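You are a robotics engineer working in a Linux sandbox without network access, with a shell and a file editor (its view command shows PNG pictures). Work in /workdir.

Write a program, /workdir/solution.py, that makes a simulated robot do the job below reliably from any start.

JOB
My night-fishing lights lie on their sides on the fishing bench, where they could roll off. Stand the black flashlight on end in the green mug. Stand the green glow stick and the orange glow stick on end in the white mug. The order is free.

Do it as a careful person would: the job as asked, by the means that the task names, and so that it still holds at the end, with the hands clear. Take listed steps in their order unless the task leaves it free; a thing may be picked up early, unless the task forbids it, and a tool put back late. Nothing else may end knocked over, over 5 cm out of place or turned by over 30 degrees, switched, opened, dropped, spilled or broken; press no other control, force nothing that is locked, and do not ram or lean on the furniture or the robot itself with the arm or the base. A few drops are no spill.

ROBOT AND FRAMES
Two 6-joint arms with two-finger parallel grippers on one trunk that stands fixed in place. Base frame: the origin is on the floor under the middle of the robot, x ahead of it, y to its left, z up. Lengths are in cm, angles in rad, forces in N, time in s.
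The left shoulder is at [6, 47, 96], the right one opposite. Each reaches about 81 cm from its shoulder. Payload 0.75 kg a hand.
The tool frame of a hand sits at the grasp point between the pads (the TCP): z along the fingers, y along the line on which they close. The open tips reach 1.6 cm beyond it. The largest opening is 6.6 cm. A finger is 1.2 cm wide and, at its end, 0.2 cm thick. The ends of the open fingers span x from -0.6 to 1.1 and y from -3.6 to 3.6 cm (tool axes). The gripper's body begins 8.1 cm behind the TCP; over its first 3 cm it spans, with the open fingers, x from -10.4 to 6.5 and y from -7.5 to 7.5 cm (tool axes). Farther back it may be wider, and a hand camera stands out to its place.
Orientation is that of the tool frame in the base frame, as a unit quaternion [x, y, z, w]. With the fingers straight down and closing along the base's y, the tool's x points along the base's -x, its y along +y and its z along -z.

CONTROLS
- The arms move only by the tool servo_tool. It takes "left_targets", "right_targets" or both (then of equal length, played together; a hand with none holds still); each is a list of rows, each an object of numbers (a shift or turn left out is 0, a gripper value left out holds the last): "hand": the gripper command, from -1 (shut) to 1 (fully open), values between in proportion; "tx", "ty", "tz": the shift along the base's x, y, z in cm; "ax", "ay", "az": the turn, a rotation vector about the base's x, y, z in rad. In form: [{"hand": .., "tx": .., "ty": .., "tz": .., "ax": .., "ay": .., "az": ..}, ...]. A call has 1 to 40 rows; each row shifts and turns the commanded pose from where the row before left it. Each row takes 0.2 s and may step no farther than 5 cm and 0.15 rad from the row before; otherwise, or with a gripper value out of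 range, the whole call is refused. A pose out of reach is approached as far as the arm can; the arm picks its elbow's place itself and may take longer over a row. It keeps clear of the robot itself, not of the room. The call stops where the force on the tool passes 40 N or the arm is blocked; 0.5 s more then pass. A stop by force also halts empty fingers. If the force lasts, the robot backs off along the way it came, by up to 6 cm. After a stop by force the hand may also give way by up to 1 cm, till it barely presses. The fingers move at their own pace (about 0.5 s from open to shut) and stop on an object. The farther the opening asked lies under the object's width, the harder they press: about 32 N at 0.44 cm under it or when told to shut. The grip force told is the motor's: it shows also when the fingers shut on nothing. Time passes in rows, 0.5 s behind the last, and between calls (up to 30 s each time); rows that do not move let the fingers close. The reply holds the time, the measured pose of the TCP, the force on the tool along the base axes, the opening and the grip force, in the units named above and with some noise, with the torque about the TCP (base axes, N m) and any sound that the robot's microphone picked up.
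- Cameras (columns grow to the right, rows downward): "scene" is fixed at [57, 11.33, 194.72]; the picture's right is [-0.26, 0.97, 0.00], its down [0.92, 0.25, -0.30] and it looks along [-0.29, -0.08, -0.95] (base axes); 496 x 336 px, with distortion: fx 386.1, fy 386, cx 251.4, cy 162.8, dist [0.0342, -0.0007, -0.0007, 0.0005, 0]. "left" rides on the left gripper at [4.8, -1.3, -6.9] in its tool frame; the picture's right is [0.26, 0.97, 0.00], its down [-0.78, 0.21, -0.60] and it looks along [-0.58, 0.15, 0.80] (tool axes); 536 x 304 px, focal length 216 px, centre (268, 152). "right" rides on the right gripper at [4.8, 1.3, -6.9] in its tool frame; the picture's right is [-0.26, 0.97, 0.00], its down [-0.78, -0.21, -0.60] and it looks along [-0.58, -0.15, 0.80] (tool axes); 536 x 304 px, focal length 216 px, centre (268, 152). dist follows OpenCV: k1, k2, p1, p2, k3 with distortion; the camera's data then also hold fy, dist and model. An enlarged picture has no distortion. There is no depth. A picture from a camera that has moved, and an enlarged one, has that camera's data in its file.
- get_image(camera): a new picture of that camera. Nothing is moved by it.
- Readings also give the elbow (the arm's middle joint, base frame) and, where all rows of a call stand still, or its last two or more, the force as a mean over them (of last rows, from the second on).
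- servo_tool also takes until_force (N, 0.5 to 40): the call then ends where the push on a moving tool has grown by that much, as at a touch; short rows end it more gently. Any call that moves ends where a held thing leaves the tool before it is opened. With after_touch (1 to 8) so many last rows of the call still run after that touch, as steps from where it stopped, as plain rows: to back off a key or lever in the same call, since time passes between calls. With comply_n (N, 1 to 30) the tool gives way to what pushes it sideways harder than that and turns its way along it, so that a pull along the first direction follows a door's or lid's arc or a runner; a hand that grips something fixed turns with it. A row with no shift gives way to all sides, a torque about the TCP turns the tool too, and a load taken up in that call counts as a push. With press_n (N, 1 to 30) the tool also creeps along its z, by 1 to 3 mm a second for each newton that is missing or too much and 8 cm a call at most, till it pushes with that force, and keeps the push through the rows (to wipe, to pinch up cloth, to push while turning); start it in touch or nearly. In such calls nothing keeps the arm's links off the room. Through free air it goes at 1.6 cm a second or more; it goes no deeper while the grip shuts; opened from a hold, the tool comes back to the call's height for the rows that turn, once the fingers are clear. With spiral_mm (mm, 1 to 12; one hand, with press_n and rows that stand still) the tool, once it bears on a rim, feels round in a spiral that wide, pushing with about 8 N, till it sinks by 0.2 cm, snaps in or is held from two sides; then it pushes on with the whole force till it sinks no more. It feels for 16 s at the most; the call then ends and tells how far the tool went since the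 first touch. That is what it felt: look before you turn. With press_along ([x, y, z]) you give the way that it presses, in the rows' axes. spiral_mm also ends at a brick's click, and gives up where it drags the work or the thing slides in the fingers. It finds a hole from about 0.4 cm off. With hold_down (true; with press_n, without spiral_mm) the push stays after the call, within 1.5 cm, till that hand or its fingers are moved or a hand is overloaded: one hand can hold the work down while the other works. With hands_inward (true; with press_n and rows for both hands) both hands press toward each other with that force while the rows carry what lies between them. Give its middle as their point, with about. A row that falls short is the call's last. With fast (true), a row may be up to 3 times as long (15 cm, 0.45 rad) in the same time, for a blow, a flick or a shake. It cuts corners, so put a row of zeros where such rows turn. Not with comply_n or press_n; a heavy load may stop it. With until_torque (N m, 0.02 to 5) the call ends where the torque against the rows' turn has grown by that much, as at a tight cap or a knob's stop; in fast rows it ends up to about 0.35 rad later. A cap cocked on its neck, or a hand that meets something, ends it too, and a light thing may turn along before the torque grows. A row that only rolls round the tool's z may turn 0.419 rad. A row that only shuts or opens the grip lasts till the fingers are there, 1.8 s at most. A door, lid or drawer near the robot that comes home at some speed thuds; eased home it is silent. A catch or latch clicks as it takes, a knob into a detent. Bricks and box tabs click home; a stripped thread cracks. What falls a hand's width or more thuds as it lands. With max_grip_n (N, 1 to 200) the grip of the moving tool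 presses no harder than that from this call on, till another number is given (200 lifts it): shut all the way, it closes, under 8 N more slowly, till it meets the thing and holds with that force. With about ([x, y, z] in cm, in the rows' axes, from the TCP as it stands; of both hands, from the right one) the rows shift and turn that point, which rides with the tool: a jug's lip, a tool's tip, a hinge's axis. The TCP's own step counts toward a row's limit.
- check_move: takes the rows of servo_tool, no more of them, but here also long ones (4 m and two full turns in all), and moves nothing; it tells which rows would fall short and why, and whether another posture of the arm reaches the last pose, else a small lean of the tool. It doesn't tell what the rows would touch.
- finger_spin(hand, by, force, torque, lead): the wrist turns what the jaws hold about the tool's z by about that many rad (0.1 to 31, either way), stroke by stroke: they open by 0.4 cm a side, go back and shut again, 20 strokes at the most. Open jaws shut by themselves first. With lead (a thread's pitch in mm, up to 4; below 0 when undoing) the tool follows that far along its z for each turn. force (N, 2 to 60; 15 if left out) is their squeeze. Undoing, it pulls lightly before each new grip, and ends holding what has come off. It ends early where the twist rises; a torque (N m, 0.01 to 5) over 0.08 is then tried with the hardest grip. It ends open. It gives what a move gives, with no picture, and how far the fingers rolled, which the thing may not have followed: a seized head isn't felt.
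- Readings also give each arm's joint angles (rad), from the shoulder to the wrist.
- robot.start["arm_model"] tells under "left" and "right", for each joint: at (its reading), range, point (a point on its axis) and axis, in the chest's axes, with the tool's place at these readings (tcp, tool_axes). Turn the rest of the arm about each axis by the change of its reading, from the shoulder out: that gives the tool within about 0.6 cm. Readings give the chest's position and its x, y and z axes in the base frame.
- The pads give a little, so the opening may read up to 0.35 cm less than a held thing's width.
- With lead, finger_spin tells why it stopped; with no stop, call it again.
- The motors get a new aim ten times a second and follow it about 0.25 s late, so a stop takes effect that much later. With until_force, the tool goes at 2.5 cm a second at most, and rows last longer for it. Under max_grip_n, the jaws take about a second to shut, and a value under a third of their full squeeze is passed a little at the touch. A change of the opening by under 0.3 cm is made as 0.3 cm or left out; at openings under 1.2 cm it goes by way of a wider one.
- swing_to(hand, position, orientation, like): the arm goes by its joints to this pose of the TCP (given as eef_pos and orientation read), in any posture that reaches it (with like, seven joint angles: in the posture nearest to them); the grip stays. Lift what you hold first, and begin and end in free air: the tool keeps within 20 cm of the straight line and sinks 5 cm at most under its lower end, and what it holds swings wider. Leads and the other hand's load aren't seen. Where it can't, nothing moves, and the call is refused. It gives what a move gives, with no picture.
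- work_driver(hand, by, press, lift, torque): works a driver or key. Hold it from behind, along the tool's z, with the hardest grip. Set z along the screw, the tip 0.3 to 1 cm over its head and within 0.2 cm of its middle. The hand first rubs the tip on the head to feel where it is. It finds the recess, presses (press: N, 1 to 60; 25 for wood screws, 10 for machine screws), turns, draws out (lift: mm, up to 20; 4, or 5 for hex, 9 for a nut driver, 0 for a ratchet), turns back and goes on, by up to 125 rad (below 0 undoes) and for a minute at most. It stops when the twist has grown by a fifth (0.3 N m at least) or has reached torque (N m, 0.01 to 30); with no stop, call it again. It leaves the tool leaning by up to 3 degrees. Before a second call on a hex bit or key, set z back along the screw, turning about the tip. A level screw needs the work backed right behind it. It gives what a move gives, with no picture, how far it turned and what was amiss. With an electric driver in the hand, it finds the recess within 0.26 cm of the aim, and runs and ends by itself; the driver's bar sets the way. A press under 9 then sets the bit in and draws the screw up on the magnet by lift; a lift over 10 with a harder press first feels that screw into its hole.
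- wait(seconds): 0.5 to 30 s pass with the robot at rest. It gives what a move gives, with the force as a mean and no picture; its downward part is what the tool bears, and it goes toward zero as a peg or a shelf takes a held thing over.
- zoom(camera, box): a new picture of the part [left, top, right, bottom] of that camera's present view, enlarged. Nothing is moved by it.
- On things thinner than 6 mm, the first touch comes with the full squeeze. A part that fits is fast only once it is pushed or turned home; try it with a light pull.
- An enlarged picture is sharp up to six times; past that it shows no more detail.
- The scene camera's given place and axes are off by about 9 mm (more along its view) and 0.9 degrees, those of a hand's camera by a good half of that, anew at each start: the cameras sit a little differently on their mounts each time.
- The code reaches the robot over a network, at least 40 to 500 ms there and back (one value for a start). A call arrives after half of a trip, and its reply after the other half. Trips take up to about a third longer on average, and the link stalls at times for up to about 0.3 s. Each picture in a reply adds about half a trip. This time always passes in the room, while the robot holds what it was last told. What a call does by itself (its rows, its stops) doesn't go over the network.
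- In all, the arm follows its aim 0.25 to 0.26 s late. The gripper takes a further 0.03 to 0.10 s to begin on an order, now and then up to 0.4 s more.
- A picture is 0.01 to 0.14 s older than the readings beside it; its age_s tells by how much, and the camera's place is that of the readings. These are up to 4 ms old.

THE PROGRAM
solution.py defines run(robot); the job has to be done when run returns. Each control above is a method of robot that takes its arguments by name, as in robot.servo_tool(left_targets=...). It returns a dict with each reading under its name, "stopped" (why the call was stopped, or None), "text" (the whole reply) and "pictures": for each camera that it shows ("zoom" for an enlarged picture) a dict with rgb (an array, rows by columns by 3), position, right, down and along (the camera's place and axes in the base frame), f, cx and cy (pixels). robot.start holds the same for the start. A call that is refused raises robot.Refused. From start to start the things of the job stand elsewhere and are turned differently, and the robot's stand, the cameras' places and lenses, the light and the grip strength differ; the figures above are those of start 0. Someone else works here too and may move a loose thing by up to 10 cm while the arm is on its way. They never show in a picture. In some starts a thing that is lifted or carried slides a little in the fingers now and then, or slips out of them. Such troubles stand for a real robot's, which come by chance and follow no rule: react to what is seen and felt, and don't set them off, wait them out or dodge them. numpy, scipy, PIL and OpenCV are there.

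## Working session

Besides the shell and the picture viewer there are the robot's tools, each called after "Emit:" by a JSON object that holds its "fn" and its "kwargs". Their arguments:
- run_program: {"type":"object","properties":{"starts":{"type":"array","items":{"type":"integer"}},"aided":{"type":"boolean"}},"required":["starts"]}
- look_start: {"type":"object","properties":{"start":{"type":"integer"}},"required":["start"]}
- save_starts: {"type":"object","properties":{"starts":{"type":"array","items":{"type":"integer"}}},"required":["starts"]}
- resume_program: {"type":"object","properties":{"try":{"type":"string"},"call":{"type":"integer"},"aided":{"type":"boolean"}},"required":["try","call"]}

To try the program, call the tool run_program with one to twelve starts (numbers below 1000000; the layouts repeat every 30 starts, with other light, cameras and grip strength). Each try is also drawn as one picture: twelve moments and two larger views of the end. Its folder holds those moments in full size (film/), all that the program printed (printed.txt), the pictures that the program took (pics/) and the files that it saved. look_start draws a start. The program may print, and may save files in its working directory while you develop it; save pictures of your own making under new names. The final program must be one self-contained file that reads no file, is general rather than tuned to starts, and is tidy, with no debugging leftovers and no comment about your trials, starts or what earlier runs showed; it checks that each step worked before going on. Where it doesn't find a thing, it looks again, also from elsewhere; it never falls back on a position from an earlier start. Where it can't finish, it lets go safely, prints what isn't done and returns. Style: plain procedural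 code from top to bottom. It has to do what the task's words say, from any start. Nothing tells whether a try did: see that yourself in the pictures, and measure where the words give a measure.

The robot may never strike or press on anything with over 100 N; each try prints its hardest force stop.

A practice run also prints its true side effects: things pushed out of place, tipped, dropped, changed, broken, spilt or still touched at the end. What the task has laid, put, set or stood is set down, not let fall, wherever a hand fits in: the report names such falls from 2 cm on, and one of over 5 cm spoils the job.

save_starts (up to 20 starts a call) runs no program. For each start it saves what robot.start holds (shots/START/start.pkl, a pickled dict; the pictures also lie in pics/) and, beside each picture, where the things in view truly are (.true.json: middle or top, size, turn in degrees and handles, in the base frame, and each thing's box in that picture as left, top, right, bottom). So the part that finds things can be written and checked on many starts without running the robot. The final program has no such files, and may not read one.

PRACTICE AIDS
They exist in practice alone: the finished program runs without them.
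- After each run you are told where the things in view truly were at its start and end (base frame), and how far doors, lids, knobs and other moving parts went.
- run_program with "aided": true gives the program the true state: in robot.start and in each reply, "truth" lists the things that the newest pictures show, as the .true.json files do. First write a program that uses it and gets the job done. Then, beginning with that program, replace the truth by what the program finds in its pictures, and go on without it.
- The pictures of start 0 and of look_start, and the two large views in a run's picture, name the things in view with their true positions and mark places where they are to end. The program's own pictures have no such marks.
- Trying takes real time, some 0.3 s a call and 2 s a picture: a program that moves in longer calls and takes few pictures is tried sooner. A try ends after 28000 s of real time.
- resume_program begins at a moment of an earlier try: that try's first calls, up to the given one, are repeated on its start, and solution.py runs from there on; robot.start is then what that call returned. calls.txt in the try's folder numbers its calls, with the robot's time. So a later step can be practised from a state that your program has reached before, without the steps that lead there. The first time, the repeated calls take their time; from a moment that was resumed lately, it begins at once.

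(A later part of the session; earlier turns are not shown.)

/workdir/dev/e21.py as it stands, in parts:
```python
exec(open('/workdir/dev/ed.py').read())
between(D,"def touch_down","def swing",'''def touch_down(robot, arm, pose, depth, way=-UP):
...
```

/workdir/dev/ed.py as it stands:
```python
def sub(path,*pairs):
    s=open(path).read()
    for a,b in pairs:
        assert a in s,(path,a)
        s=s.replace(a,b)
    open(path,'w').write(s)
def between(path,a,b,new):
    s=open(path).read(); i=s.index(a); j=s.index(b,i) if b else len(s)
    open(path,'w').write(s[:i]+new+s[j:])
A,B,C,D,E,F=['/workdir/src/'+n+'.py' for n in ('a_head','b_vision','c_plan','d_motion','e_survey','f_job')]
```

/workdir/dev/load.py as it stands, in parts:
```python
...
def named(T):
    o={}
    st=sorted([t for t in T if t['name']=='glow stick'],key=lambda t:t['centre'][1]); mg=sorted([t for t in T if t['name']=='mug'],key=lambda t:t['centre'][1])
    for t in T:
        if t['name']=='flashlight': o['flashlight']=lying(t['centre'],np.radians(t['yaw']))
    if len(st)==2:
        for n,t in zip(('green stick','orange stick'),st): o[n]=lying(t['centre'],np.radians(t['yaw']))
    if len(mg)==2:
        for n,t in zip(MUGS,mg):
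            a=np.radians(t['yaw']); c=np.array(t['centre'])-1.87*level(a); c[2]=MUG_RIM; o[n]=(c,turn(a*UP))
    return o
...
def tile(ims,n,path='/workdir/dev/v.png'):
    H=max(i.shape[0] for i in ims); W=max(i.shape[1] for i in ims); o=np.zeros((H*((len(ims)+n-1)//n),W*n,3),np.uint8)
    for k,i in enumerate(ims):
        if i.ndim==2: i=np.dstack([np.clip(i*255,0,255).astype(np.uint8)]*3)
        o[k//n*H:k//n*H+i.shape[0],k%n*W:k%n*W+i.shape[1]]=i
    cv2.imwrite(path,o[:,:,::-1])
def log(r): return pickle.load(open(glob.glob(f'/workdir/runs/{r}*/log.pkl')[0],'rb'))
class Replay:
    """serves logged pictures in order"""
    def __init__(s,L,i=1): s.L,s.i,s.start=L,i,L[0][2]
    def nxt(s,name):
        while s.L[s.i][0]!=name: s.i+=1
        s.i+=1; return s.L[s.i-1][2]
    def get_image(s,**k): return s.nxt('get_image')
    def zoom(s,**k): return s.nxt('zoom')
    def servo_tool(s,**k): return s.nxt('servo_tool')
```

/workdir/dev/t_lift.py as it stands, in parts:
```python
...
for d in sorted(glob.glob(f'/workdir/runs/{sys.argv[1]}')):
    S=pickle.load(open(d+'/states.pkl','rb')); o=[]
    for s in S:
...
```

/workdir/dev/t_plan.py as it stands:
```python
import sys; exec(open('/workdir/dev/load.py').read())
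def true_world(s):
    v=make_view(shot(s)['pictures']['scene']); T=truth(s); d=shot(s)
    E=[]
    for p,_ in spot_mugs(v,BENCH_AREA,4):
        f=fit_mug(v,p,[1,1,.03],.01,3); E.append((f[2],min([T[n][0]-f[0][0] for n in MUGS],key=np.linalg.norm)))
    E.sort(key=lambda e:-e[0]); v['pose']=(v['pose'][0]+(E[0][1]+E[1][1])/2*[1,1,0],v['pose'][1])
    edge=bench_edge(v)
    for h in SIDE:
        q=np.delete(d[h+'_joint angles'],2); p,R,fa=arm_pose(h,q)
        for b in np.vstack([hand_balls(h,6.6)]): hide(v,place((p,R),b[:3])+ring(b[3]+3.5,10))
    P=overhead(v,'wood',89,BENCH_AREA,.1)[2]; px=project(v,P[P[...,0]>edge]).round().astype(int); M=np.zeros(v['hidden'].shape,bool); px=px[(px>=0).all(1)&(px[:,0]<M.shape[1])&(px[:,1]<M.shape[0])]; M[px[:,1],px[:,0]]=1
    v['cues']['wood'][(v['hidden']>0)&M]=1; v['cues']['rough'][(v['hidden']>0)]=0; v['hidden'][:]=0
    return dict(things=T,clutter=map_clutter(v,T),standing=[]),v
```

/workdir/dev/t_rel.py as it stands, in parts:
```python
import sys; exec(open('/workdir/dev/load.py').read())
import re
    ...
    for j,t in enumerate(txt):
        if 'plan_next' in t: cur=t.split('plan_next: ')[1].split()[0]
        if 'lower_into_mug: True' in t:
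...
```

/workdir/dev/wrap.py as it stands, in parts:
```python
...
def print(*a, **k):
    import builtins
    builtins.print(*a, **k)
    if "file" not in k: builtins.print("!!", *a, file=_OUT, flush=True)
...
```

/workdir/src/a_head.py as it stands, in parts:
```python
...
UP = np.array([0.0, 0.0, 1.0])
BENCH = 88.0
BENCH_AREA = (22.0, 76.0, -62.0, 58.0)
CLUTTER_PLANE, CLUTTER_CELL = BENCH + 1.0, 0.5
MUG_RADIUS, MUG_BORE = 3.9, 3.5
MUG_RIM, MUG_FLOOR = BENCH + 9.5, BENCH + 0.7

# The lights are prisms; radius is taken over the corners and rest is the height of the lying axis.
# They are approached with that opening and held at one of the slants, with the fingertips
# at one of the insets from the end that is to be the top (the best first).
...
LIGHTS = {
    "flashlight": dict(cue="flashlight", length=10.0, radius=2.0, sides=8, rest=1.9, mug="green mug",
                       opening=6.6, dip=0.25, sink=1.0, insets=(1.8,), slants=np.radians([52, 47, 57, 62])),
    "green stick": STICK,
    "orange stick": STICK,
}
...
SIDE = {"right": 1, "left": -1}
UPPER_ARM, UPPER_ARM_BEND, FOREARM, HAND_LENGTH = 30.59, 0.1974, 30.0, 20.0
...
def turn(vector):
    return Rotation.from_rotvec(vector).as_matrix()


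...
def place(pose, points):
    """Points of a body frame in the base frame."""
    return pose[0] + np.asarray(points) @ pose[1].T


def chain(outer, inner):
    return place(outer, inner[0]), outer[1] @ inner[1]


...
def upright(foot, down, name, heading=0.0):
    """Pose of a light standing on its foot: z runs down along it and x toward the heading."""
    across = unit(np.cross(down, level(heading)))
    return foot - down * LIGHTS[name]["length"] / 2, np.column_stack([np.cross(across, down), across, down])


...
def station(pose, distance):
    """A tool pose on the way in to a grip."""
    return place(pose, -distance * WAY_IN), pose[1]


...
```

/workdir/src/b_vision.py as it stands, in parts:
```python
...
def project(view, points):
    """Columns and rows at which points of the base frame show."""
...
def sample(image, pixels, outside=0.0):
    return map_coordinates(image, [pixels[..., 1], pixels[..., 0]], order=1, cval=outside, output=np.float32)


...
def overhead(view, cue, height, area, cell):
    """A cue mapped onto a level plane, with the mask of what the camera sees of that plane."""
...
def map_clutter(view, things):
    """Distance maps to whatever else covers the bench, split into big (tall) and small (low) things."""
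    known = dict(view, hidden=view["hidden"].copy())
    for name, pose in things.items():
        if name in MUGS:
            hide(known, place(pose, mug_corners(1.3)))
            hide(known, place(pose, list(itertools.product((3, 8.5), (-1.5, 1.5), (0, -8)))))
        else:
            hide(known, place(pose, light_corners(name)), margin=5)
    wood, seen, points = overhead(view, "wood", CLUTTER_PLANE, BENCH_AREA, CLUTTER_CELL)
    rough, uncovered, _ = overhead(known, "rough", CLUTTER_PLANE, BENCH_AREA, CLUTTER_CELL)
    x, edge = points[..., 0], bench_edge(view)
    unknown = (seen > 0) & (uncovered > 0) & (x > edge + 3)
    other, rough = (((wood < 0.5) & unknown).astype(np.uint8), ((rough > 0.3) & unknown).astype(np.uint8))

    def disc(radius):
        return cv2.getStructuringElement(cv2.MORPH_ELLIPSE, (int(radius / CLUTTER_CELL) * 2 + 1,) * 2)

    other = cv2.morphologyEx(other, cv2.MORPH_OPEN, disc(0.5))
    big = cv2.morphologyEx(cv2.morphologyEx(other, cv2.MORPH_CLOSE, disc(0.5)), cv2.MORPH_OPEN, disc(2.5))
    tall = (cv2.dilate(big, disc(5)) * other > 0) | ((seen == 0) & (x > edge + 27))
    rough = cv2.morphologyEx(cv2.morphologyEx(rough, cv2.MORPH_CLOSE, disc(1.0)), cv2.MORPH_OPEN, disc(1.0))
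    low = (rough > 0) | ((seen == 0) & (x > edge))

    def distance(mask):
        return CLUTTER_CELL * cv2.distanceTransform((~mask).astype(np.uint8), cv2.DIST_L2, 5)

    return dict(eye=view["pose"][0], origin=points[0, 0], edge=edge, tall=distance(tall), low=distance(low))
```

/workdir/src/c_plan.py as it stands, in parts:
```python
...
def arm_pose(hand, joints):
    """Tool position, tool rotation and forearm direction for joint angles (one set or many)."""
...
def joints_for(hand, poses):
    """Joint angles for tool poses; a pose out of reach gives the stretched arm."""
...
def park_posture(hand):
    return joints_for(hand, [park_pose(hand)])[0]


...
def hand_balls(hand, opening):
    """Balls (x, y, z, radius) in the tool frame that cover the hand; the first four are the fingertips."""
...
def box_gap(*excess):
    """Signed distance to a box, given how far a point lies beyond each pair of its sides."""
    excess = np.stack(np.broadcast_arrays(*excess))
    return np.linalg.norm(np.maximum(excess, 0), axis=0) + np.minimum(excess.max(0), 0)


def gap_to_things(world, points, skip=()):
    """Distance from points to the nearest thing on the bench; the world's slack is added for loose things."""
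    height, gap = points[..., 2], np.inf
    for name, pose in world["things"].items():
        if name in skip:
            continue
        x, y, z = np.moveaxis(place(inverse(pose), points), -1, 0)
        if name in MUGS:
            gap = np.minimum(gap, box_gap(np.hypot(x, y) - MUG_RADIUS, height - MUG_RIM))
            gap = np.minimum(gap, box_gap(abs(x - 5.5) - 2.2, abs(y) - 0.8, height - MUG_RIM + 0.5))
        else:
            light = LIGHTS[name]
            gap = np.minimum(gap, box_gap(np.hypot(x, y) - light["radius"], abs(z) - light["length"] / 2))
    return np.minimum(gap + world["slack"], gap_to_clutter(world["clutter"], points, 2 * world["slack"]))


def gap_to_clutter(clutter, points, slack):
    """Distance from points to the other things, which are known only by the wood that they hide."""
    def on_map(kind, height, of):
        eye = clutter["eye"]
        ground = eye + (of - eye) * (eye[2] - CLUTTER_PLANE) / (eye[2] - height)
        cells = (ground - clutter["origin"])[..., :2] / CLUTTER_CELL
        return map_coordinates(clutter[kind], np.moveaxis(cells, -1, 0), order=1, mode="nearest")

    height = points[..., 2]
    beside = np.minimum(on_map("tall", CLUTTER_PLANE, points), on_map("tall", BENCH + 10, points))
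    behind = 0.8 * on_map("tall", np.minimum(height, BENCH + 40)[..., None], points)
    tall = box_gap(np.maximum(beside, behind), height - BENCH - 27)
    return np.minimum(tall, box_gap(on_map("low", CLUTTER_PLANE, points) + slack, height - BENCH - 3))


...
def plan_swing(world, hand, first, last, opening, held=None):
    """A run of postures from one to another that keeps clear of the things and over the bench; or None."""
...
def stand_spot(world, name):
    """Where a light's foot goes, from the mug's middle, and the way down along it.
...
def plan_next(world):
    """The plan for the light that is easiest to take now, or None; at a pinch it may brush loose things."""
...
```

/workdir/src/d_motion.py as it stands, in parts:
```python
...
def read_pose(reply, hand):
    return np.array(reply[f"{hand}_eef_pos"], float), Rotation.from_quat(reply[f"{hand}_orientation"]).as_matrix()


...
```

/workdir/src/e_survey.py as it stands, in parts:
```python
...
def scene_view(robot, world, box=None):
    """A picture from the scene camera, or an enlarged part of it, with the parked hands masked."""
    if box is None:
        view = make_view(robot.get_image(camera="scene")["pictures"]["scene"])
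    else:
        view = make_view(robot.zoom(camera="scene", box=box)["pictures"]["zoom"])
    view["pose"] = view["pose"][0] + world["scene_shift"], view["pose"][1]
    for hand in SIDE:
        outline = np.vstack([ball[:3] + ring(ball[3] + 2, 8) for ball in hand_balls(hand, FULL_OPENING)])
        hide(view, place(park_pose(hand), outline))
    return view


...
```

```bash
cd /workdir && cat > dev/t_bait.py <<'E'
import sys; exec(open('/workdir/dev/load.py').read())
import collections
L=log('019_start126')
pos=collections.defaultdict(list)
for i,(n,k,r) in enumerate(L):
    if n in('get_image','zoom','start'):
        for t in r.get('truth',[]): 
            if not any(np.linalg.norm(np.subtract(t['centre'],c))<.15 for _,c in pos[t['name']]): pos[t['name']].append((i,t['centre']))
for n,v in pos.items():
    if n not in('glow stick','flashlight'): print(n,v)
names=collections.Counter()
for f in glob.glob('/workdir/shots/*/pics/*.true.json'):
    for t in json.load(open(f))['things']: names[t['name']]+=1
print(names)
sc=[i for i,l in enumerate(L) if l[1].get('camera')=='scene' and l[0]=='get_image']
print(sc)
ims=[L[i][2]['pictures']['scene']['rgb'] for i in (sc[0],sc[-1])]
d=np.abs(cv2.GaussianBlur(ims[0].astype(np.float32),(0,0),1)-cv2.GaussianBlur(ims[1].astype(np.float32),(0,0),1)).max(2)/60
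tile(ims+[d,L[0][2]['pictures']['left']['rgb']],2)
E
python dev/t_bait.py; ls runs/019_start126 runs/019_start126/film; grep -i bait -r runs/*/*.txt | head
```

```text
mug [(0, [49.9, -22.7, 92.7]), (0, [45.7, 7.0, 92.7])]
aerator switch [(0, [49.4, 37.5, 98.5]), (65, [50.2, 35.9, 98.1]), (69, [52.7, 35.8, 98.5]), (82, [56.4, 35.0, 98.5])]
minnow pail [(0, [63.1, 37.0, 96.0]), (65, [64.0, 36.5, 96.3]), (69, [66.4, 36.7, 96.0]), (82, [69.7, 38.2, 96.0])]
ice maker start button [(0, [62.1, -21.0, 94.0])]
morel mushroom [(0, [47.3, -41.8, 89.3]), (3, [47.2, -46.9, 89.3]), (3, [58.2, -46.9, 89.3]), (3, [58.3, -42.2, 89.3]), (3, [58.2, -37.1, 89.3])]
dehydrator door [(3, [57.0, -75.4, 103.2])]
ice maker lid [(10, [72.7, -14.8, 109.4])]
ice maker [(10, [73.0, -14.8, 98.2])]
scale hook [(86, [72.0, 5.0, 143.6])]
camp cabinet top drawer [(148, [55.4, -9.0, 73.6])]
camp cabinet third drawer [(150, [54.8, -9.0, 59.0])]
Counter({'morel mushroom': 336, 'mug': 240, 'glow stick': 240, 'flashlight': 120, 'aerator switch': 111, 'ice maker start button': 108, 'minnow pail': 75, 'ice maker lid': 69, 'dehydrator door': 12, 'ice maker': 12, 'food dehydrator': 3, 'dehydrator upper tray': 3})
[3, 54, 141, 195]
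runs/019_start126:
calls.txt
dev.txt
film
film.png
fits.pkl
log.pkl
pics
printed.txt
solution.py
states.pkl

runs/019_start126/film:
00_0s.png
01_18s.png
02_37s.png
03_57s.png
04_76s.png
05_93s.png
06_120s.png
07_147s.png
08_176s.png
09_197s.png
10_231s.png
11_255s.png
```

View /workdir/dev/v.png

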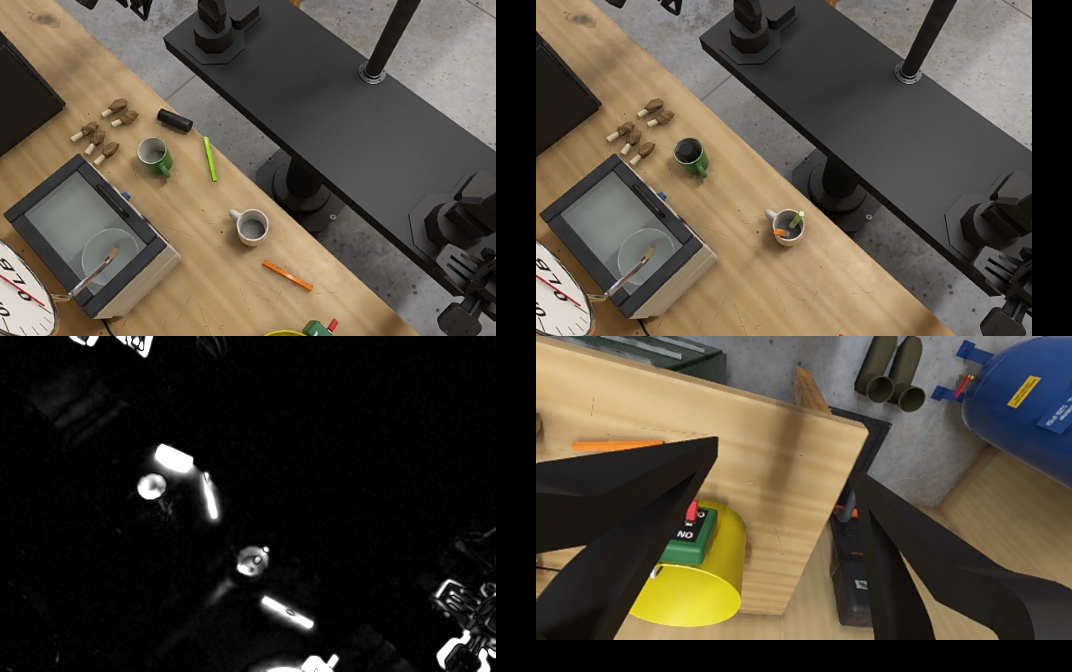

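```bash
cd /workdir && cat > dev/t_pail.py <<'E'
import sys; exec(open('/workdir/dev/load.py').read())
L=log('019_start126')
seen=set()
for n,k,r in L:
    for t in r.get('truth',[]):
        if t['name'] not in seen and t['name'] not in ('mug','glow stick','flashlight'): seen.add(t['name']); print(t)
ims=[]
for d in sorted(glob.glob('/workdir/runs/019*')):
    S=pickle.load(open(d+'/states.pkl','rb')); w=[s for s in S if s['fn']=='plan_next'][0]['world']; c=w['clutter']
    Lg=pickle.load(open(d+'/log.pkl','rb'))
    _,sn,pts=overhead(w['view'],'wood',CLUTTER_PLANE,BENCH_AREA,CLUTTER_CELL)
    px=project(w['view'],pts); rgb=np.dstack([sample(w['view']['rgb'][...,k].astype(np.float32),px) for k in range(3)])
    rgb[sn==0]*=.3
    rgb[c['low']==0]=rgb[c['low']==0]*.6+[0,0,100]; rgb[c['tall']==0]=rgb[c['tall']==0]*.6+[100,0,0]
    im=cv2.resize(rgb.astype(np.uint8),None,fx=1.7,fy=1.7)
    T={t['name']:t for l in Lg[:12][::-1] for t in l[2].get('truth',[])}
    for nm,r in (('aerator switch',1),('minnow pail',10)):
        if nm in T:
            p=(np.array(T[nm]['centre'])-pts[0,0])/CLUTTER_CELL*1.7; cv2.circle(im,(int(p[1]),int(p[0])),int(r/CLUTTER_CELL*1.7),(255,255,255),1)
    cv2.putText(im,d[-3:],(2,14),0,.5,(255,255,255)); ims.append(im)
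tile(ims,3)
E
python dev/t_pail.py
```

```text
{'name': 'aerator switch', 'centre': [49.4, 37.5, 98.5], 'handles': [[48.6, 37.5, 98.1]], 'moves': 'turns', 'axis': [0.0, 1.0, 0.0], 'pivot': [51.1, 37.5, 99.3], 'now': -0.0, 'shut_open': [0.0, 50.0]}
{'name': 'minnow pail', 'centre': [63.1, 37.0, 96.0], 'size': [20.0, 23.2, 16.0], 'yaw': -90.0, 'tilt': 0, 'foot_top_z': [88.0, 104.0]}
{'name': 'ice maker start button', 'centre': [62.1, -21.0, 94.0], 'handles': [[61.7, -21.0, 94.0]], 'moves': 'slides', 'axis': [1.0, 0.0, 0.0], 'now': -0.0, 'shut_open': [0.0, 0.4]}
{'name': 'morel mushroom', 'centre': [47.3, -41.8, 89.3], 'size': [8.5, 3.2, 2.7], 'yaw': 164.0, 'tilt': 0, 'foot_top_z': [88.0, 90.7]}
{'name': 'dehydrator door', 'centre': [57.0, -75.4, 103.2], 'handles': [[52.9, -89.3, 103.2]], 'moves': 'turns', 'axis': [0.0, 0.0, -1.0], 'pivot': [56.5, -58.2, 88.8], 'now': 0.0, 'shut_open': [0.0, 120.0]}
{'name': 'ice maker lid', 'centre': [72.7, -14.8, 109.4], 'handles': [[64.8, -14.8, 113.0]], 'moves': 'turns', 'axis': [0.0, 1.0, 0.0], 'pivot': [83.2, -7.0, 109.5], 'now': -0.0, 'shut_open': [0.0, 100.0]}
{'name': 'ice maker', 'centre': [73.0, -14.8, 98.2], 'size': [30.5, 20.0, 20.5], 'yaw': -90.0, 'tilt': 0, 'foot_top_z': [88.0, 108.5]}
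{'name': 'camp cabinet top drawer', 'centre': [55.4, -9.0, 73.6], 'handles': [[38.5, -9.0, 80.4]], 'moves': 'slides', 'axis': [-1.0, 0.0, 0.0], 'now': 0.0, 'shut_open': [0.0, 39.2]}
{'name': 'camp cabinet third drawer', 'centre': [54.8, -9.0, 59.0], 'handles': [[38.5, -9.0, 67.9]], 'moves': 'slides', 'axis': [-1.0, 0.0, 0.0], 'now': 0.0, 'shut_open': [0.0, 39.2]}
{'name': 'scale hook', 'centre': [72.0, 5.0, 143.6], 'moves': 'slides', 'axis': [0.0, 0.0, -1.0], 'now': -0.0, 'shut_open': [0.0, 3.5]}
{'name': 'food dehydrator', 'centre': [74.2, -75.0, 106.7], 'size': [34.0, 35.5, 37.5], 'yaw': -90.0, 'tilt': 0, 'foot_top_z': [88.0, 125.5]}
```

View /workdir/dev/v.png

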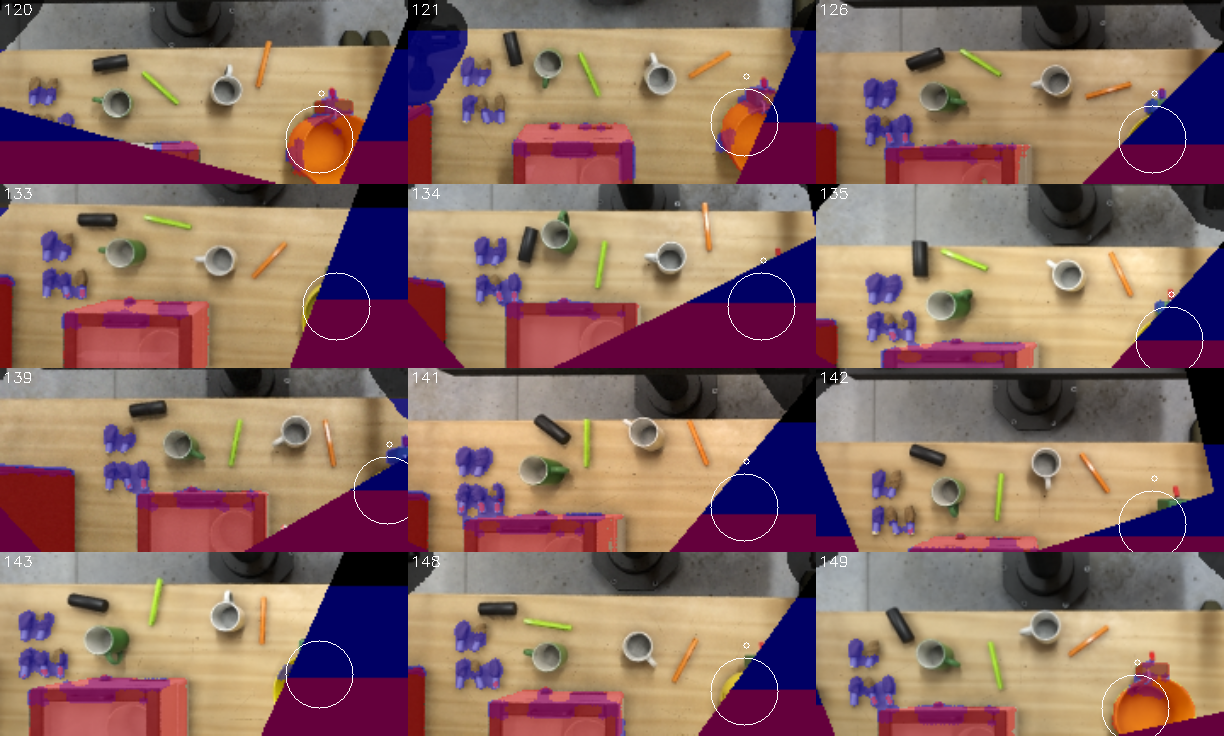

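```bash
cd /workdir && nproc && cat dev/mc.py && cat > dev/t_near.py <<'E'
import sys; exec(open('/workdir/dev/load.py').read())
def room_gap(sw,pts):
    """true gap to pail+aerator, ice maker, dehydrator; sw = aerator switch centre"""
    x,y,z=np.moveaxis(pts-np.r_[sw[:2],0],-1,0)
    pail=box_gap(np.hypot(x-15.3,y+.5)-10,z-104)
    aer=box_gap(abs(x-3.6)-2.4,abs(y+.3)-3.6,abs(z-98.7)-5)
    lev=box_gap(abs(x-.2)-1.3,abs(y)-.8,abs(z-98.5)-1.5)
    ice=box_gap(abs(x-23.6)-10.5,abs(y+52.3)-15.3,z-110.5)
    deh=box_gap(abs(x-24.8)-17.8,abs(y+112.5)-17,z-125.5)
    return np.stack([np.minimum(np.minimum(pail,aer),lev),ice,deh],-1)
def arm_gap(sw,hand,joints,opening):
    position, tool, forearm = arm_pose(hand, joints); balls = hand_balls(hand, opening)
    centres = position[:, None] + balls[:, :3] @ tool.transpose(0, 2, 1)
    arm = (position - HAND_LENGTH * tool[..., 2])[:, None] - np.array([[5], [11], [17], [23]]) * forearm[:, None]
    centres, radii = np.concatenate([centres, arm], 1), np.r_[balls[:, 3], [3.3] * 4]
    return (room_gap(sw,centres)-radii[:,None]).min((0,1))
def switch_of(s):
    for f in glob.glob(f'/workdir/shots/{s%30}/pics/*.true.json'):
        for t in json.load(open(f))['things']:
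            if t['name']=='aerator switch': return np.array(t['centre'])
            if t['name']=='minnow pail': return np.array(t['centre'])+[-13.7,.5,0]
    for f in glob.glob(f'/workdir/shots/{s%30}/pics/*.true.json'):
        for t in json.load(open(f))['things']:
            if t['name']=='ice maker start button': return np.array(t['centre'])+[-12.7,58.5,0]
if __name__=='__main__':
  for d in sorted(glob.glob(f'/workdir/runs/{sys.argv[1]}')):
    try: L=pickle.load(open(d+'/log.pkl','rb'))
    except Exception: continue
    sw=switch_of(int(d.split('start')[1])); g=np.full(3,99.); last={h:read_pose(L[0][2],h) for h in SIDE}
    for n,k,r in L:
        if n=='servo_tool':
            h='right' if 'right_targets' in k else 'left'; P=[last[h]]
            for row in k[h+'_targets']:
                P.append((P[-1][0]+[row.get(a,0) for a in('tx','ty','tz')],turn([row.get(a,0) for a in('ax','ay','az')])@P[-1][1]))
            last[h]=read_pose(r,h)
            g=np.minimum(g,arm_gap(sw,h,joints_for(h,(P if not r['stopped'] else [])+[last[h]]),r[h+'_width']))
    print(d[14:],g.round(1),end=' | ')
E
python dev/t_near.py '01[5-9]*'
```

```text
2
"""mc.py N: planner coverage after random displacements; failures -> dev/mc_fail.pkl"""
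import os; os.environ['OMP_NUM_THREADS']=os.environ['OPENBLAS_NUM_THREADS']='1'
exec(open('/workdir/dev/t_plan.py').read().split("HOME=")[0]); import copy, multiprocessing as mp
cv2.setNumThreads(1)
if not os.path.exists('/workdir/dev/mc_worlds.pkl'): pickle.dump([dict(true_world(s)[0],tried=[]) for s in range(30)],open('/workdir/dev/mc_worlds.pkl','wb'))
WORLDS=pickle.load(open('/workdir/dev/mc_worlds.pkl','rb'))
def put(W,n):
    off,down=stand_spot(W,n); W['things'][n]=upright(W['things'][LIGHTS[n]['mug']][0]+off-8.8*UP,down,n); W['standing'].append(n)
def make(k):
    rng=np.random.default_rng(k); W=copy.deepcopy(WORLDS[k%30]); W['slack']=0.; n=list(LIGHTS)[k//30%3]; what=LIGHTS[n]['mug'] if rng.random()<.3 else n
    for o in LIGHTS:
        if o!=n and rng.random()<.5: put(W,o)
    sh=rng.normal(0,1.3,3)*[1,1,0]+[.7,0,0]; W['things']={t:(p[0]+sh,p[1]) for t,p in W['things'].items()}; c=W['clutter']; c.update(eye=c['eye']+sh,origin=c['origin']+sh,edge=c['edge']+sh[0])
    p,R=W['things'][what]
    for _ in range(200):
        q=(p+level(rng.uniform(0,6.283))*rng.uniform(5.5,8.5),turn(UP*rng.uniform(-.35,.35))@R)
        if what==n: pts=light_balls(n,q)[:,:3]; r=LIGHTS[n]['radius']
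        else: pts=place(q,np.vstack([ring(3.9,16)-8.5*UP,[[7.6,0,-5]]])); r=0
        if gap_to_things(W,pts,[what]+W['standing']).min()>r+.2 and pts[:,0].min()>W['clutter']['edge']+1: break
    if what==n: W['things'][n]=q
    else: carry_along(W,what,q[0]); W['things'][what]=q
    return W,n,what
def solve(W,n):
    o=[]
    for _ in range(4):
        p=plan_next(dict(W,standing=W['standing'],things=W['things'])) if 0 else None
        keep=dict(LIGHTS)
        p=only(W,n)
        if p is None:
            rest=[m for m in LIGHTS if m!=n and m not in W['standing']]
            if not rest: return False,o
            for m in rest: put(W,m)
            o.append('later'); continue
        o.append(f"{'D' if p['direct'] else 'R'}{p['hand'][0]}{np.degrees(p['slant']):.0f}/{p.get('opening',0)}/{p.get('leeway',0)}")
        if p['direct']: return True,o
        held=(n,inverse(p['grip'])); tool=next(plan_lays(W,p['hand'],held,W['things'][n][0]),None)
        if tool is None: return False,o+['nolay']
        W['things'][n]=laid_level(chain(tool,held[1]))
    return False,o
def only(W,n):
    global plan_direct,plan_relay
    a,b=plan_direct,plan_relay
    plan_direct=lambda w,m,*x: a(w,m,*x) if m==n else None; plan_relay=lambda w,m,*x: b(w,m,*x) if m==n else None
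    try: return plan_next(W)
    finally: plan_direct,plan_relay=a,b
def job(k):
    W,n,what=make(k); t=time.time(); ok,o=solve(W,n); return k,ok,n,what,o,round(time.time()-t,1)
if __name__=='__main__':
    ks=range(int(sys.argv[1])) if ',' not in sys.argv[1] else [int(x) for x in sys.argv[1].split(',') if x]
    with mp.Pool(2) as P: R=P.map(job,ks,1)
    print('ok',sum(r[1] for r in R),'of',len(R),'direct at once',sum(r[1] and len(r[4])==1 for r in R),'max time',max(r[5] for r in R))
    for r in R:
        if not r[1] or len(sys.argv)>2: print(r)
    print(','.join(str(r[0]) for r in R if not r[1])); print('indirect',','.join(str(r[0]) for r in R if r[1] and len(r[4])>1))
015_start17 [ 9.5  7.9 16.5] | Traceback (most recent call last):
  File "/workdir/dev/t_near.py", line 36, in <module>
    g=np.minimum(g,arm_gap(sw,h,joints_for(h,(P if not r['stopped'] else [])+[last[h]]),r[h+'_width']))
                   ~~~~~~~^^^^^^^^^^^^^^^^^^^^^^^^^^^^^^^^^^^^^^^^^^^^^^^^^^^^^^^^^^^^^^^^^^^^^^^^^^^^
  File "/workdir/dev/t_near.py", line 16, in arm_gap
    return (room_gap(sw,centres)-radii[:,None]).min((0,1))
            ~~~~~~~~^^^^^^^^^^^^
  File "/workdir/dev/t_near.py", line 4, in room_gap
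    x,y,z=np.moveaxis(pts-np.r_[sw[:2],0],-1,0)
                                ~~^^^^
TypeError: 'NoneType' object is not subscriptable
```

```bash
cd /workdir && python - <<'E'
exec(open('/workdir/dev/ed.py').read())
between('/workdir/dev/t_near.py',"def switch_of","if __name__",'''def switch_of(L):
    off={'aerator switch':[0,0,0],'minnow pail':[-13.7,.5,0],'ice maker start button':[-12.7,58.5,0]}
    for l in L:
        for t in l[2].get('truth',[]):
            if t['name'] in off: return np.array(t['centre'])+off[t['name']]
''')
sub('/workdir/dev/t_near.py',("switch_of(int(d.split('start')[1]))","switch_of(L)"))
E
python dev/t_near.py '01[5-9]*'; du -sh runs; df -h . | tail -1
```

```text
015_start17 [ 9.5  7.9 16.5] | 015_start18 [4.  4.2 6.1] | 015_start20 [ 6.2 10.  13.4] | 015_start24 [ 4.   9.3 12.3] | 015_start25 [4.  6.9 2. ] | 015_start26 [0.8 5.8 0.1] | 016_start0 [ 2.7  8.1 11.2] | 016_start1 [ 2.   8.7 11.3] | 016_start20 [6.3 9.9 8.7] | 016_start26 [0.7 6.6 0. ] | 016_start28 [ 4.1  6.7 13.7] | 016_start29 [ 4.3 10.6 18.9] | 017_start10 [ 2.2 11.3  9.4] | 017_start11 [ 7.5  7.6 12.7] | 017_start12 [1.  5.6 8.8] | 017_start19 [6.1 9.3 3.9] | 017_start2 [ 3.4  7.6 13.8] | 017_start23 [ 9.2  5.  13.2] | 017_start27 [10.9  8.3 14.6] | 017_start3 [7.  6.7 8.6] | 017_start5 [ 6.2  9.1 10. ] | 017_start7 [4.6 8.6 4.5] | 017_start8 [3.1 6.4 5.2] | 017_start9 [7.9 5.9 0.8] | 018_start102 [1.3 7.3 5.7] | 018_start106 [6.5 9.2 7. ] | 018_start107 [ 8.2  7.5 12.6] | 018_start108 [4.3 8.7 5.8] | 018_start110 [4.3 8.4 7.7] | 018_start114 [ 3.   8.2 11.6] | 018_start115 [ 4.1  4.1 10. ] | 018_start116 [1.4 7.6 2.8] | 018_start117 [ 6.7  8.4 14.3] | 018_start27 [ 4.6  7.6 13.8] | 018_start94 [3.7 8.7 6.3] | 018_start98 [ 4.8  7.7 14.5] | 019_start120 [ 3.5  7.3 10.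 ] | 019_start121 [-0.   7.4 10.5] | 019_start126 [-2.9 10.   5. ] | 019_start133 [3.4 8.2 9.4] | 019_start134 [2.  4.2 7.4] | 019_start135 [ 5.7  7.4 12.6] | 019_start139 [6.4 9.5 3.7] | 019_start141 [ 0.1 10.8 15.6] | 019_start142 [ 8.5  7.3 10.1] | 019_start143 [5.6 5.8 9.6] | 019_start148 [ 2.5  6.7 13.6] | 019_start149 [ 3.  10.5 16.3] | 6.8G	runs
/dev/vda        252G  8.5G   73G  11% /
```

```bash
cd /workdir && cat > dev/t_near2.py <<'E'
exec(open('/workdir/dev/t_near.py').read().split("if __name__")[0])
import re
for run in sys.argv[1:]:
    d=glob.glob(f'/workdir/runs/{run}')[0]; L=pickle.load(open(d+'/log.pkl','rb')); sw=switch_of(L); last={h:read_pose(L[0][2],h) for h in SIDE}
    txt=[(int(m.group(1)),t) for t in open(d+'/dev.txt') for m in [re.match(r'\[(\d+)\]',t)] if m]; print(run,sw); shown=0
    for i,(n,k,r) in enumerate(L):
        if n=='servo_tool':
            h='right' if 'right_targets' in k else 'left'; P=[last[h]]
            for row in k[h+'_targets']:
                P.append((P[-1][0]+[row.get(a,0) for a in('tx','ty','tz')],turn([row.get(a,0) for a in('ax','ay','az')])@P[-1][1]))
            last[h]=read_pose(r,h); P=(P if not r['stopped'] else [])+[last[h]]
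            b=hand_balls(h,r[h+'_width']); C=np.array([place(p,b[:,:3]) for p in P]); g=room_gap(sw,C)-b[:,3,None]
            if g.min()<1.2 and shown<3:
                shown+=1; j,bb,o=np.unravel_index(g.argmin(),g.shape); print('  ',i,h,['pail','ice','deh'][o],g.min().round(1),'row',j,len(P),'ball',b[bb].round(1),'at',C[j,bb].round(1),[t for q,t in txt if q>=i][0][:22])
E
python dev/t_near2.py 015_start26 016_start26 017_start9 017_start12 019_start121 019_start141 019_start126
```

```text
015_start26 [49.4 32.5 98.5]
   13 right deh 0.1 row 34 36 ball [  0.    0.  -20.    3.4] at [ 53.4 -61.3 116.8] [13] swing: True [ 50.
   15 right deh 0.2 row 0 9 ball [  0.    0.  -20.    3.4] at [ 53.2 -61.3 116.4] [15] go_to: True [ 50.
   349 left pail 1.0 row 6 7 ball [ 1.5  6.1 -9.5  1.8] at [ 47.8  28.5 103.1] [349] go_to: True [43.
016_start26 [49.4 32.5 98.5]
   13 right deh 0.0 row 34 36 ball [  0.    0.  -20.    3.4] at [ 53.4 -61.3 116.8] [13] swing: True [ 50.
   15 right deh 0.2 row 0 10 ball [  0.    0.  -20.    3.4] at [ 53.2 -61.5 116.5] [15] go_to: True [ 50.
   148 left pail 0.8 row 6 7 ball [ 1.5  6.1 -9.5  1.8] at [ 48.   28.4 102.9] [148] go_to: True [43.
017_start9 [44.4 52.5 94. ]
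   112 right deh 0.8 row 19 34 ball [ -9.   -0.6 -12.    3. ] at [ 48.2 -41.  121. ] [112] swing: True [ 30
017_start12 [49.4 37.5 98.5]
   161 left pail 1.0 row 10 17 ball [ 1.5  6.1 -9.5  1.8] at [ 47.9  32.9 103.5] [163] go_to: True [42.
   162 left pail 1.2 row 1 3 ball [ 1.5  6.1 -9.5  1.8] at [ 47.7  33.  100.4] [163] go_to: True [42.
   164 left pail 1.2 row 4 5 ball [ 1.5  6.1 -9.5  1.8] at [47.7 33.1 99.1] [167] touch_down: z-no
019_start121 [44.4 37.5 98.5]
   33 left pail 0.9 row 5 6 ball [-1.9  6.1 -9.5  1.8] at [ 41.1  36.4 101.5] [34] go_to: True [37.5
   34 left pail 0.9 row 0 4 ball [-1.9  6.1 -9.5  1.8] at [ 41.1  36.4 101.5] [34] go_to: True [37.5
   36 left pail -0.0 row 3 5 ball [-1.9  6.1 -9.5  1.8] at [41.9 35.6 99.5] [37] go_to: True [37.9
019_start141 [49.4 37.5 98.5]
   103 left pail 0.9 row 6 7 ball [ 1.5 -6.1 -9.5  1.8] at [ 49.8  32.3 106. ] [103] go_to: True [48.
   105 left pail 0.6 row 1 6 ball [ 1.5 -6.1 -9.5  1.8] at [ 49.4  32.1 105.1] [105] go_to: True [47.
   116 left pail 0.1 row 6 13 ball [ 1.5 -6.1 -9.5  1.8] at [ 49.8  32.2 104.8] [117] fit_light: orang
019_start126 [49.4 37.5 98.5]
   63 left pail -1.3 row 7 9 ball [ 1.5  6.1 -9.5  1.8] at [ 50.4  38.8 104.1] [64] go_to: True [46.1
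   64 left pail -1.1 row 3 4 ball [ 1.5  6.1 -9.5  1.8] at [ 49.9  38.5 103.5] [64] go_to: True [46.1
   66 left pail -2.2 row 4 5 ball [-1.9  6.1 -9.5  1.8] at [ 51.   34.5 102. ] [68] go_to: True [46.1
```

```bash
cd /workdir && cp -r src dev/src_019 && cat > dev/t_room.py <<'E'
"""t_room.py: plan all lights on the logged first surveys; tier used and true gap to the tall things"""
import os; os.environ['OMP_NUM_THREADS']=os.environ['OPENBLAS_NUM_THREADS']='1'
exec(open('/workdir/dev/t_near.py').read().split("if __name__")[0]); import copy, multiprocessing as mp
cv2.setNumThreads(1)
if os.environ.get('SRC'): exec(''.join(open(f).read() for f in sorted(glob.glob(os.environ['SRC']+'/*.py'))))
if os.environ.get('PATCH'): exec(os.environ['PATCH'])
F='/workdir/dev/real_worlds.pkl'
if not os.path.exists(F):
    R={}
    for d in sorted(glob.glob('/workdir/runs/01[5-9]*')):
        L=pickle.load(open(d+'/log.pkl','rb')); w=[s for s in pickle.load(open(d+'/states.pkl','rb')) if s['fn']=='plan_next'][0]['world']
        w['view']['pose']=w['view']['pose'][0]+w['scene_shift'],w['view']['pose'][1]
        R[int(d.split('start')[1])]=dict(w,sw=switch_of(L),start={h:L[0][2]['pictures'][h] for h in SIDE})
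    pickle.dump(R,open(F,'wb'))
WORLDS=pickle.load(open(F,'rb'))
def put(W,n):
    off,down=stand_spot(W,n); W['things'][n]=upright(W['things'][LIGHTS[n]['mug']][0]+off-8.8*UP,down,n); W['standing'].append(n)
def true_gap(W,p):
    h=p['hand']; tool=chain(p['light'],p['grip'])
    J=np.vstack([plan_swing(W,h,park_posture(h),p['start'],p['opening']),joints_for(h,[station(tool,b) for b in np.arange(0,14)]+[(tool[0]+p['lift']*k,tool[1]) for k in np.linspace(0,1,6)])])
    return arm_gap(W['sw'],h,J,p['opening'])
def job(s):
    W=copy.deepcopy(WORLDS[s]); W['clutter']=map_clutter(W['view'],W['things']); o=[]; g=np.full(3,99.); t=time.time()
    for _ in range(3):
        p=plan_next(W)
        if p is None: o.append('NONE'); break
        slack=round(LIGHTS[p['name']]['opening']-p['opening'],1)
        o.append(f"{p['name'][0]}{p['hand'][0]}{'' if p['direct'] else ' RELAY'}{f' SLACK{slack}' if slack else ''} {p['score']:.1f}")
        g=np.minimum(g,true_gap(dict(W,slack=slack),p)); put(W,p['name'])
    return s,o,g,time.time()-t
if __name__=='__main__':
    with mp.Pool(2) as P: R=P.map(job,list(WORLDS),1)
    for s,o,g,t in R:
        if g.min()<2 or any(x in ' '.join(o) for x in('NONE','RELAY','SLACK')): print(s,o,g.round(1),round(t))
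    print(len(R),'mean score',np.mean([float(x.split()[-1]) for r in R for x in r[1] if x!='NONE']).round(2))
E
time python dev/t_room.py
```

```text
26 ['gr 4.2', 'ol 3.4', 'fr 2.9'] [ 1.  10.8  8.1] 1
102 ['fr 4.7', 'gr 4.3', 'ol 4.3'] [ 1.6 11.3  5.5] 2
116 ['gr 5.0', 'ol 3.2', 'fr SLACK0.7 3.7'] [ 2.7  9.2 -1.2] 2
121 ['fr 4.7', 'ol 4.2', 'gr 3.0'] [ 1.5 14.5 13.4] 1
126 ['fr 5.0', 'ol 5.0', 'gr 4.7'] [-2.7 11.1  5.8] 2
133 ['fr 5.0', 'ol 4.7', 'gl 4.2'] [1.5 7.4 9.8] 2
141 ['gr 5.0', 'fr 4.6', 'ol 4.2'] [ 1.2 13.3 17.2] 2
45 mean score 4.47
real	0m39.727s
user	1m12.948s
sys	0m1.990s
```

```bash
cd /workdir && python - <<'E'
exec(open('/workdir/dev/ed.py').read())
sub(A,("CLUTTER_PLANE, CLUTTER_CELL = BENCH + 1.0, 0.5\n","""CLUTTER_PLANE, CLUTTER_CELL = BENCH + 1.0, 0.5
# The heights allowed for big and for small things that are not part of the job, and the berth given to big ones.
TALL, LOW, BERTH = 38.0, 3.0, 1.4
# Where the bench doesn't show, all of it but a strip this wide along its edge is taken to hold big things.
FRONT_STRIP = 10.0
"""))
sub(B,("""    tall = (cv2.dilate(big, disc(5)) * other > 0) | ((seen == 0) & (x > edge + 27))
""","""    unseen = (seen == 0) & (x > edge + FRONT_STRIP)
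    tall = (cv2.dilate(big | unseen, disc(5)) * other > 0) | unseen
"""))
sub(C,('gap_to_clutter(world["clutter"], points, 2 * world["slack"])','gap_to_clutter(world["clutter"], points, world["slack"])'),
("""    tall = box_gap(np.maximum(beside, behind), height - BENCH - 27)
    return np.minimum(tall, box_gap(on_map("low", CLUTTER_PLANE, points) + slack, height - BENCH - 3))
""","""    tall = box_gap(np.maximum(beside, behind) - BERTH + slack, height - BENCH - TALL)
    return np.minimum(tall, box_gap(on_map("low", CLUTTER_PLANE, points) + 2 * slack, height - BENCH - LOW))
"""))
E
python dev/t_room.py; echo; PATCH="TALL=27" python dev/t_room.py; echo;  PATCH="TALL=27;BERTH=0" python dev/t_room.py
```

```text
116 ['gr 5.0', 'ol 2.7', 'fr SLACK0.7 3.7'] [ 4.1  9.2 -1.2] 1
45 mean score 4.37

116 ['gr 5.0', 'ol 2.7', 'fr SLACK0.7 3.7'] [ 4.1  9.2 -1.2] 1
45 mean score 4.37

116 ['gr 5.0', 'ol 3.2', 'fr SLACK0.7 3.7'] [ 2.7  9.2 -1.2] 1
133 ['fr 5.0', 'ol 4.2', 'gl 4.2'] [2.  7.4 9.8] 2
45 mean score 4.42
```

```bash
cd /workdir && python - <<'E'
exec(open('/workdir/dev/ed.py').read())
sub(A,("CLUTTER_PLANE, CLUTTER_CELL = BENCH + 1.0, 0.5\n","CLUTTER_AREA, CLUTTER_PLANE, CLUTTER_CELL = (22.0, 90.0, -90.0, 90.0), BENCH + 1.0, 0.5\n"))
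sub(B,('"wood", CLUTTER_PLANE, BENCH_AREA,','"wood", CLUTTER_PLANE, CLUTTER_AREA,'),('"rough", CLUTTER_PLANE, BENCH_AREA,','"rough", CLUTTER_PLANE, CLUTTER_AREA,'))
E
python dev/t_room.py; cat > dev/t_maps.py <<'E'
exec(open('/workdir/dev/t_room.py').read().split("if __name__=='__main__':\n    with")[0])
ims=[]
for s in map(int,sys.argv[1:]):
    w=WORLDS[s]; c=map_clutter(w['view'],w['things'])
    _,sn,pts=overhead(w['view'],'wood',CLUTTER_PLANE,CLUTTER_AREA,CLUTTER_CELL)
    px=project(w['view'],pts); rgb=np.dstack([sample(w['view']['rgb'][...,k].astype(np.float32),px) for k in range(3)])
    rgb[sn==0]*=.3
    rgb[c['low']==0]=rgb[c['low']==0]*.6+[0,0,100]; rgb[c['tall']==0]=rgb[c['tall']==0]*.6+[100,0,0]
    K=1.3; im=cv2.resize(rgb.astype(np.uint8),None,fx=K,fy=K)
    g=room_gap(w['sw'],pts+9*UP).min(-1)<0
    cv2.drawContours(im,cv2.findContours(cv2.resize(g.astype(np.uint8),None,fx=K,fy=K),cv2.RETR_LIST,cv2.CHAIN_APPROX_NONE)[0],-1,(255,255,255),1)
    cv2.putText(im,str(s),(2,14),0,.5,(255,255,255)); ims.append(im)
tile(ims,3)
E
python dev/t_maps.py 116 26 126 121 133 141 120 139 134 142 9 12 102 10 25
```

```text
26 ['gr 4.2', 'ol 0.4', 'fr RELAY 4.8'] [ 5.4  8.5 18. ] 2
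116 ['gr 5.0', 'ol 2.7', 'fr RELAY SLACK0.7 3.5'] [ 4.1  7.1 14.2] 2
45 mean score 4.38
```

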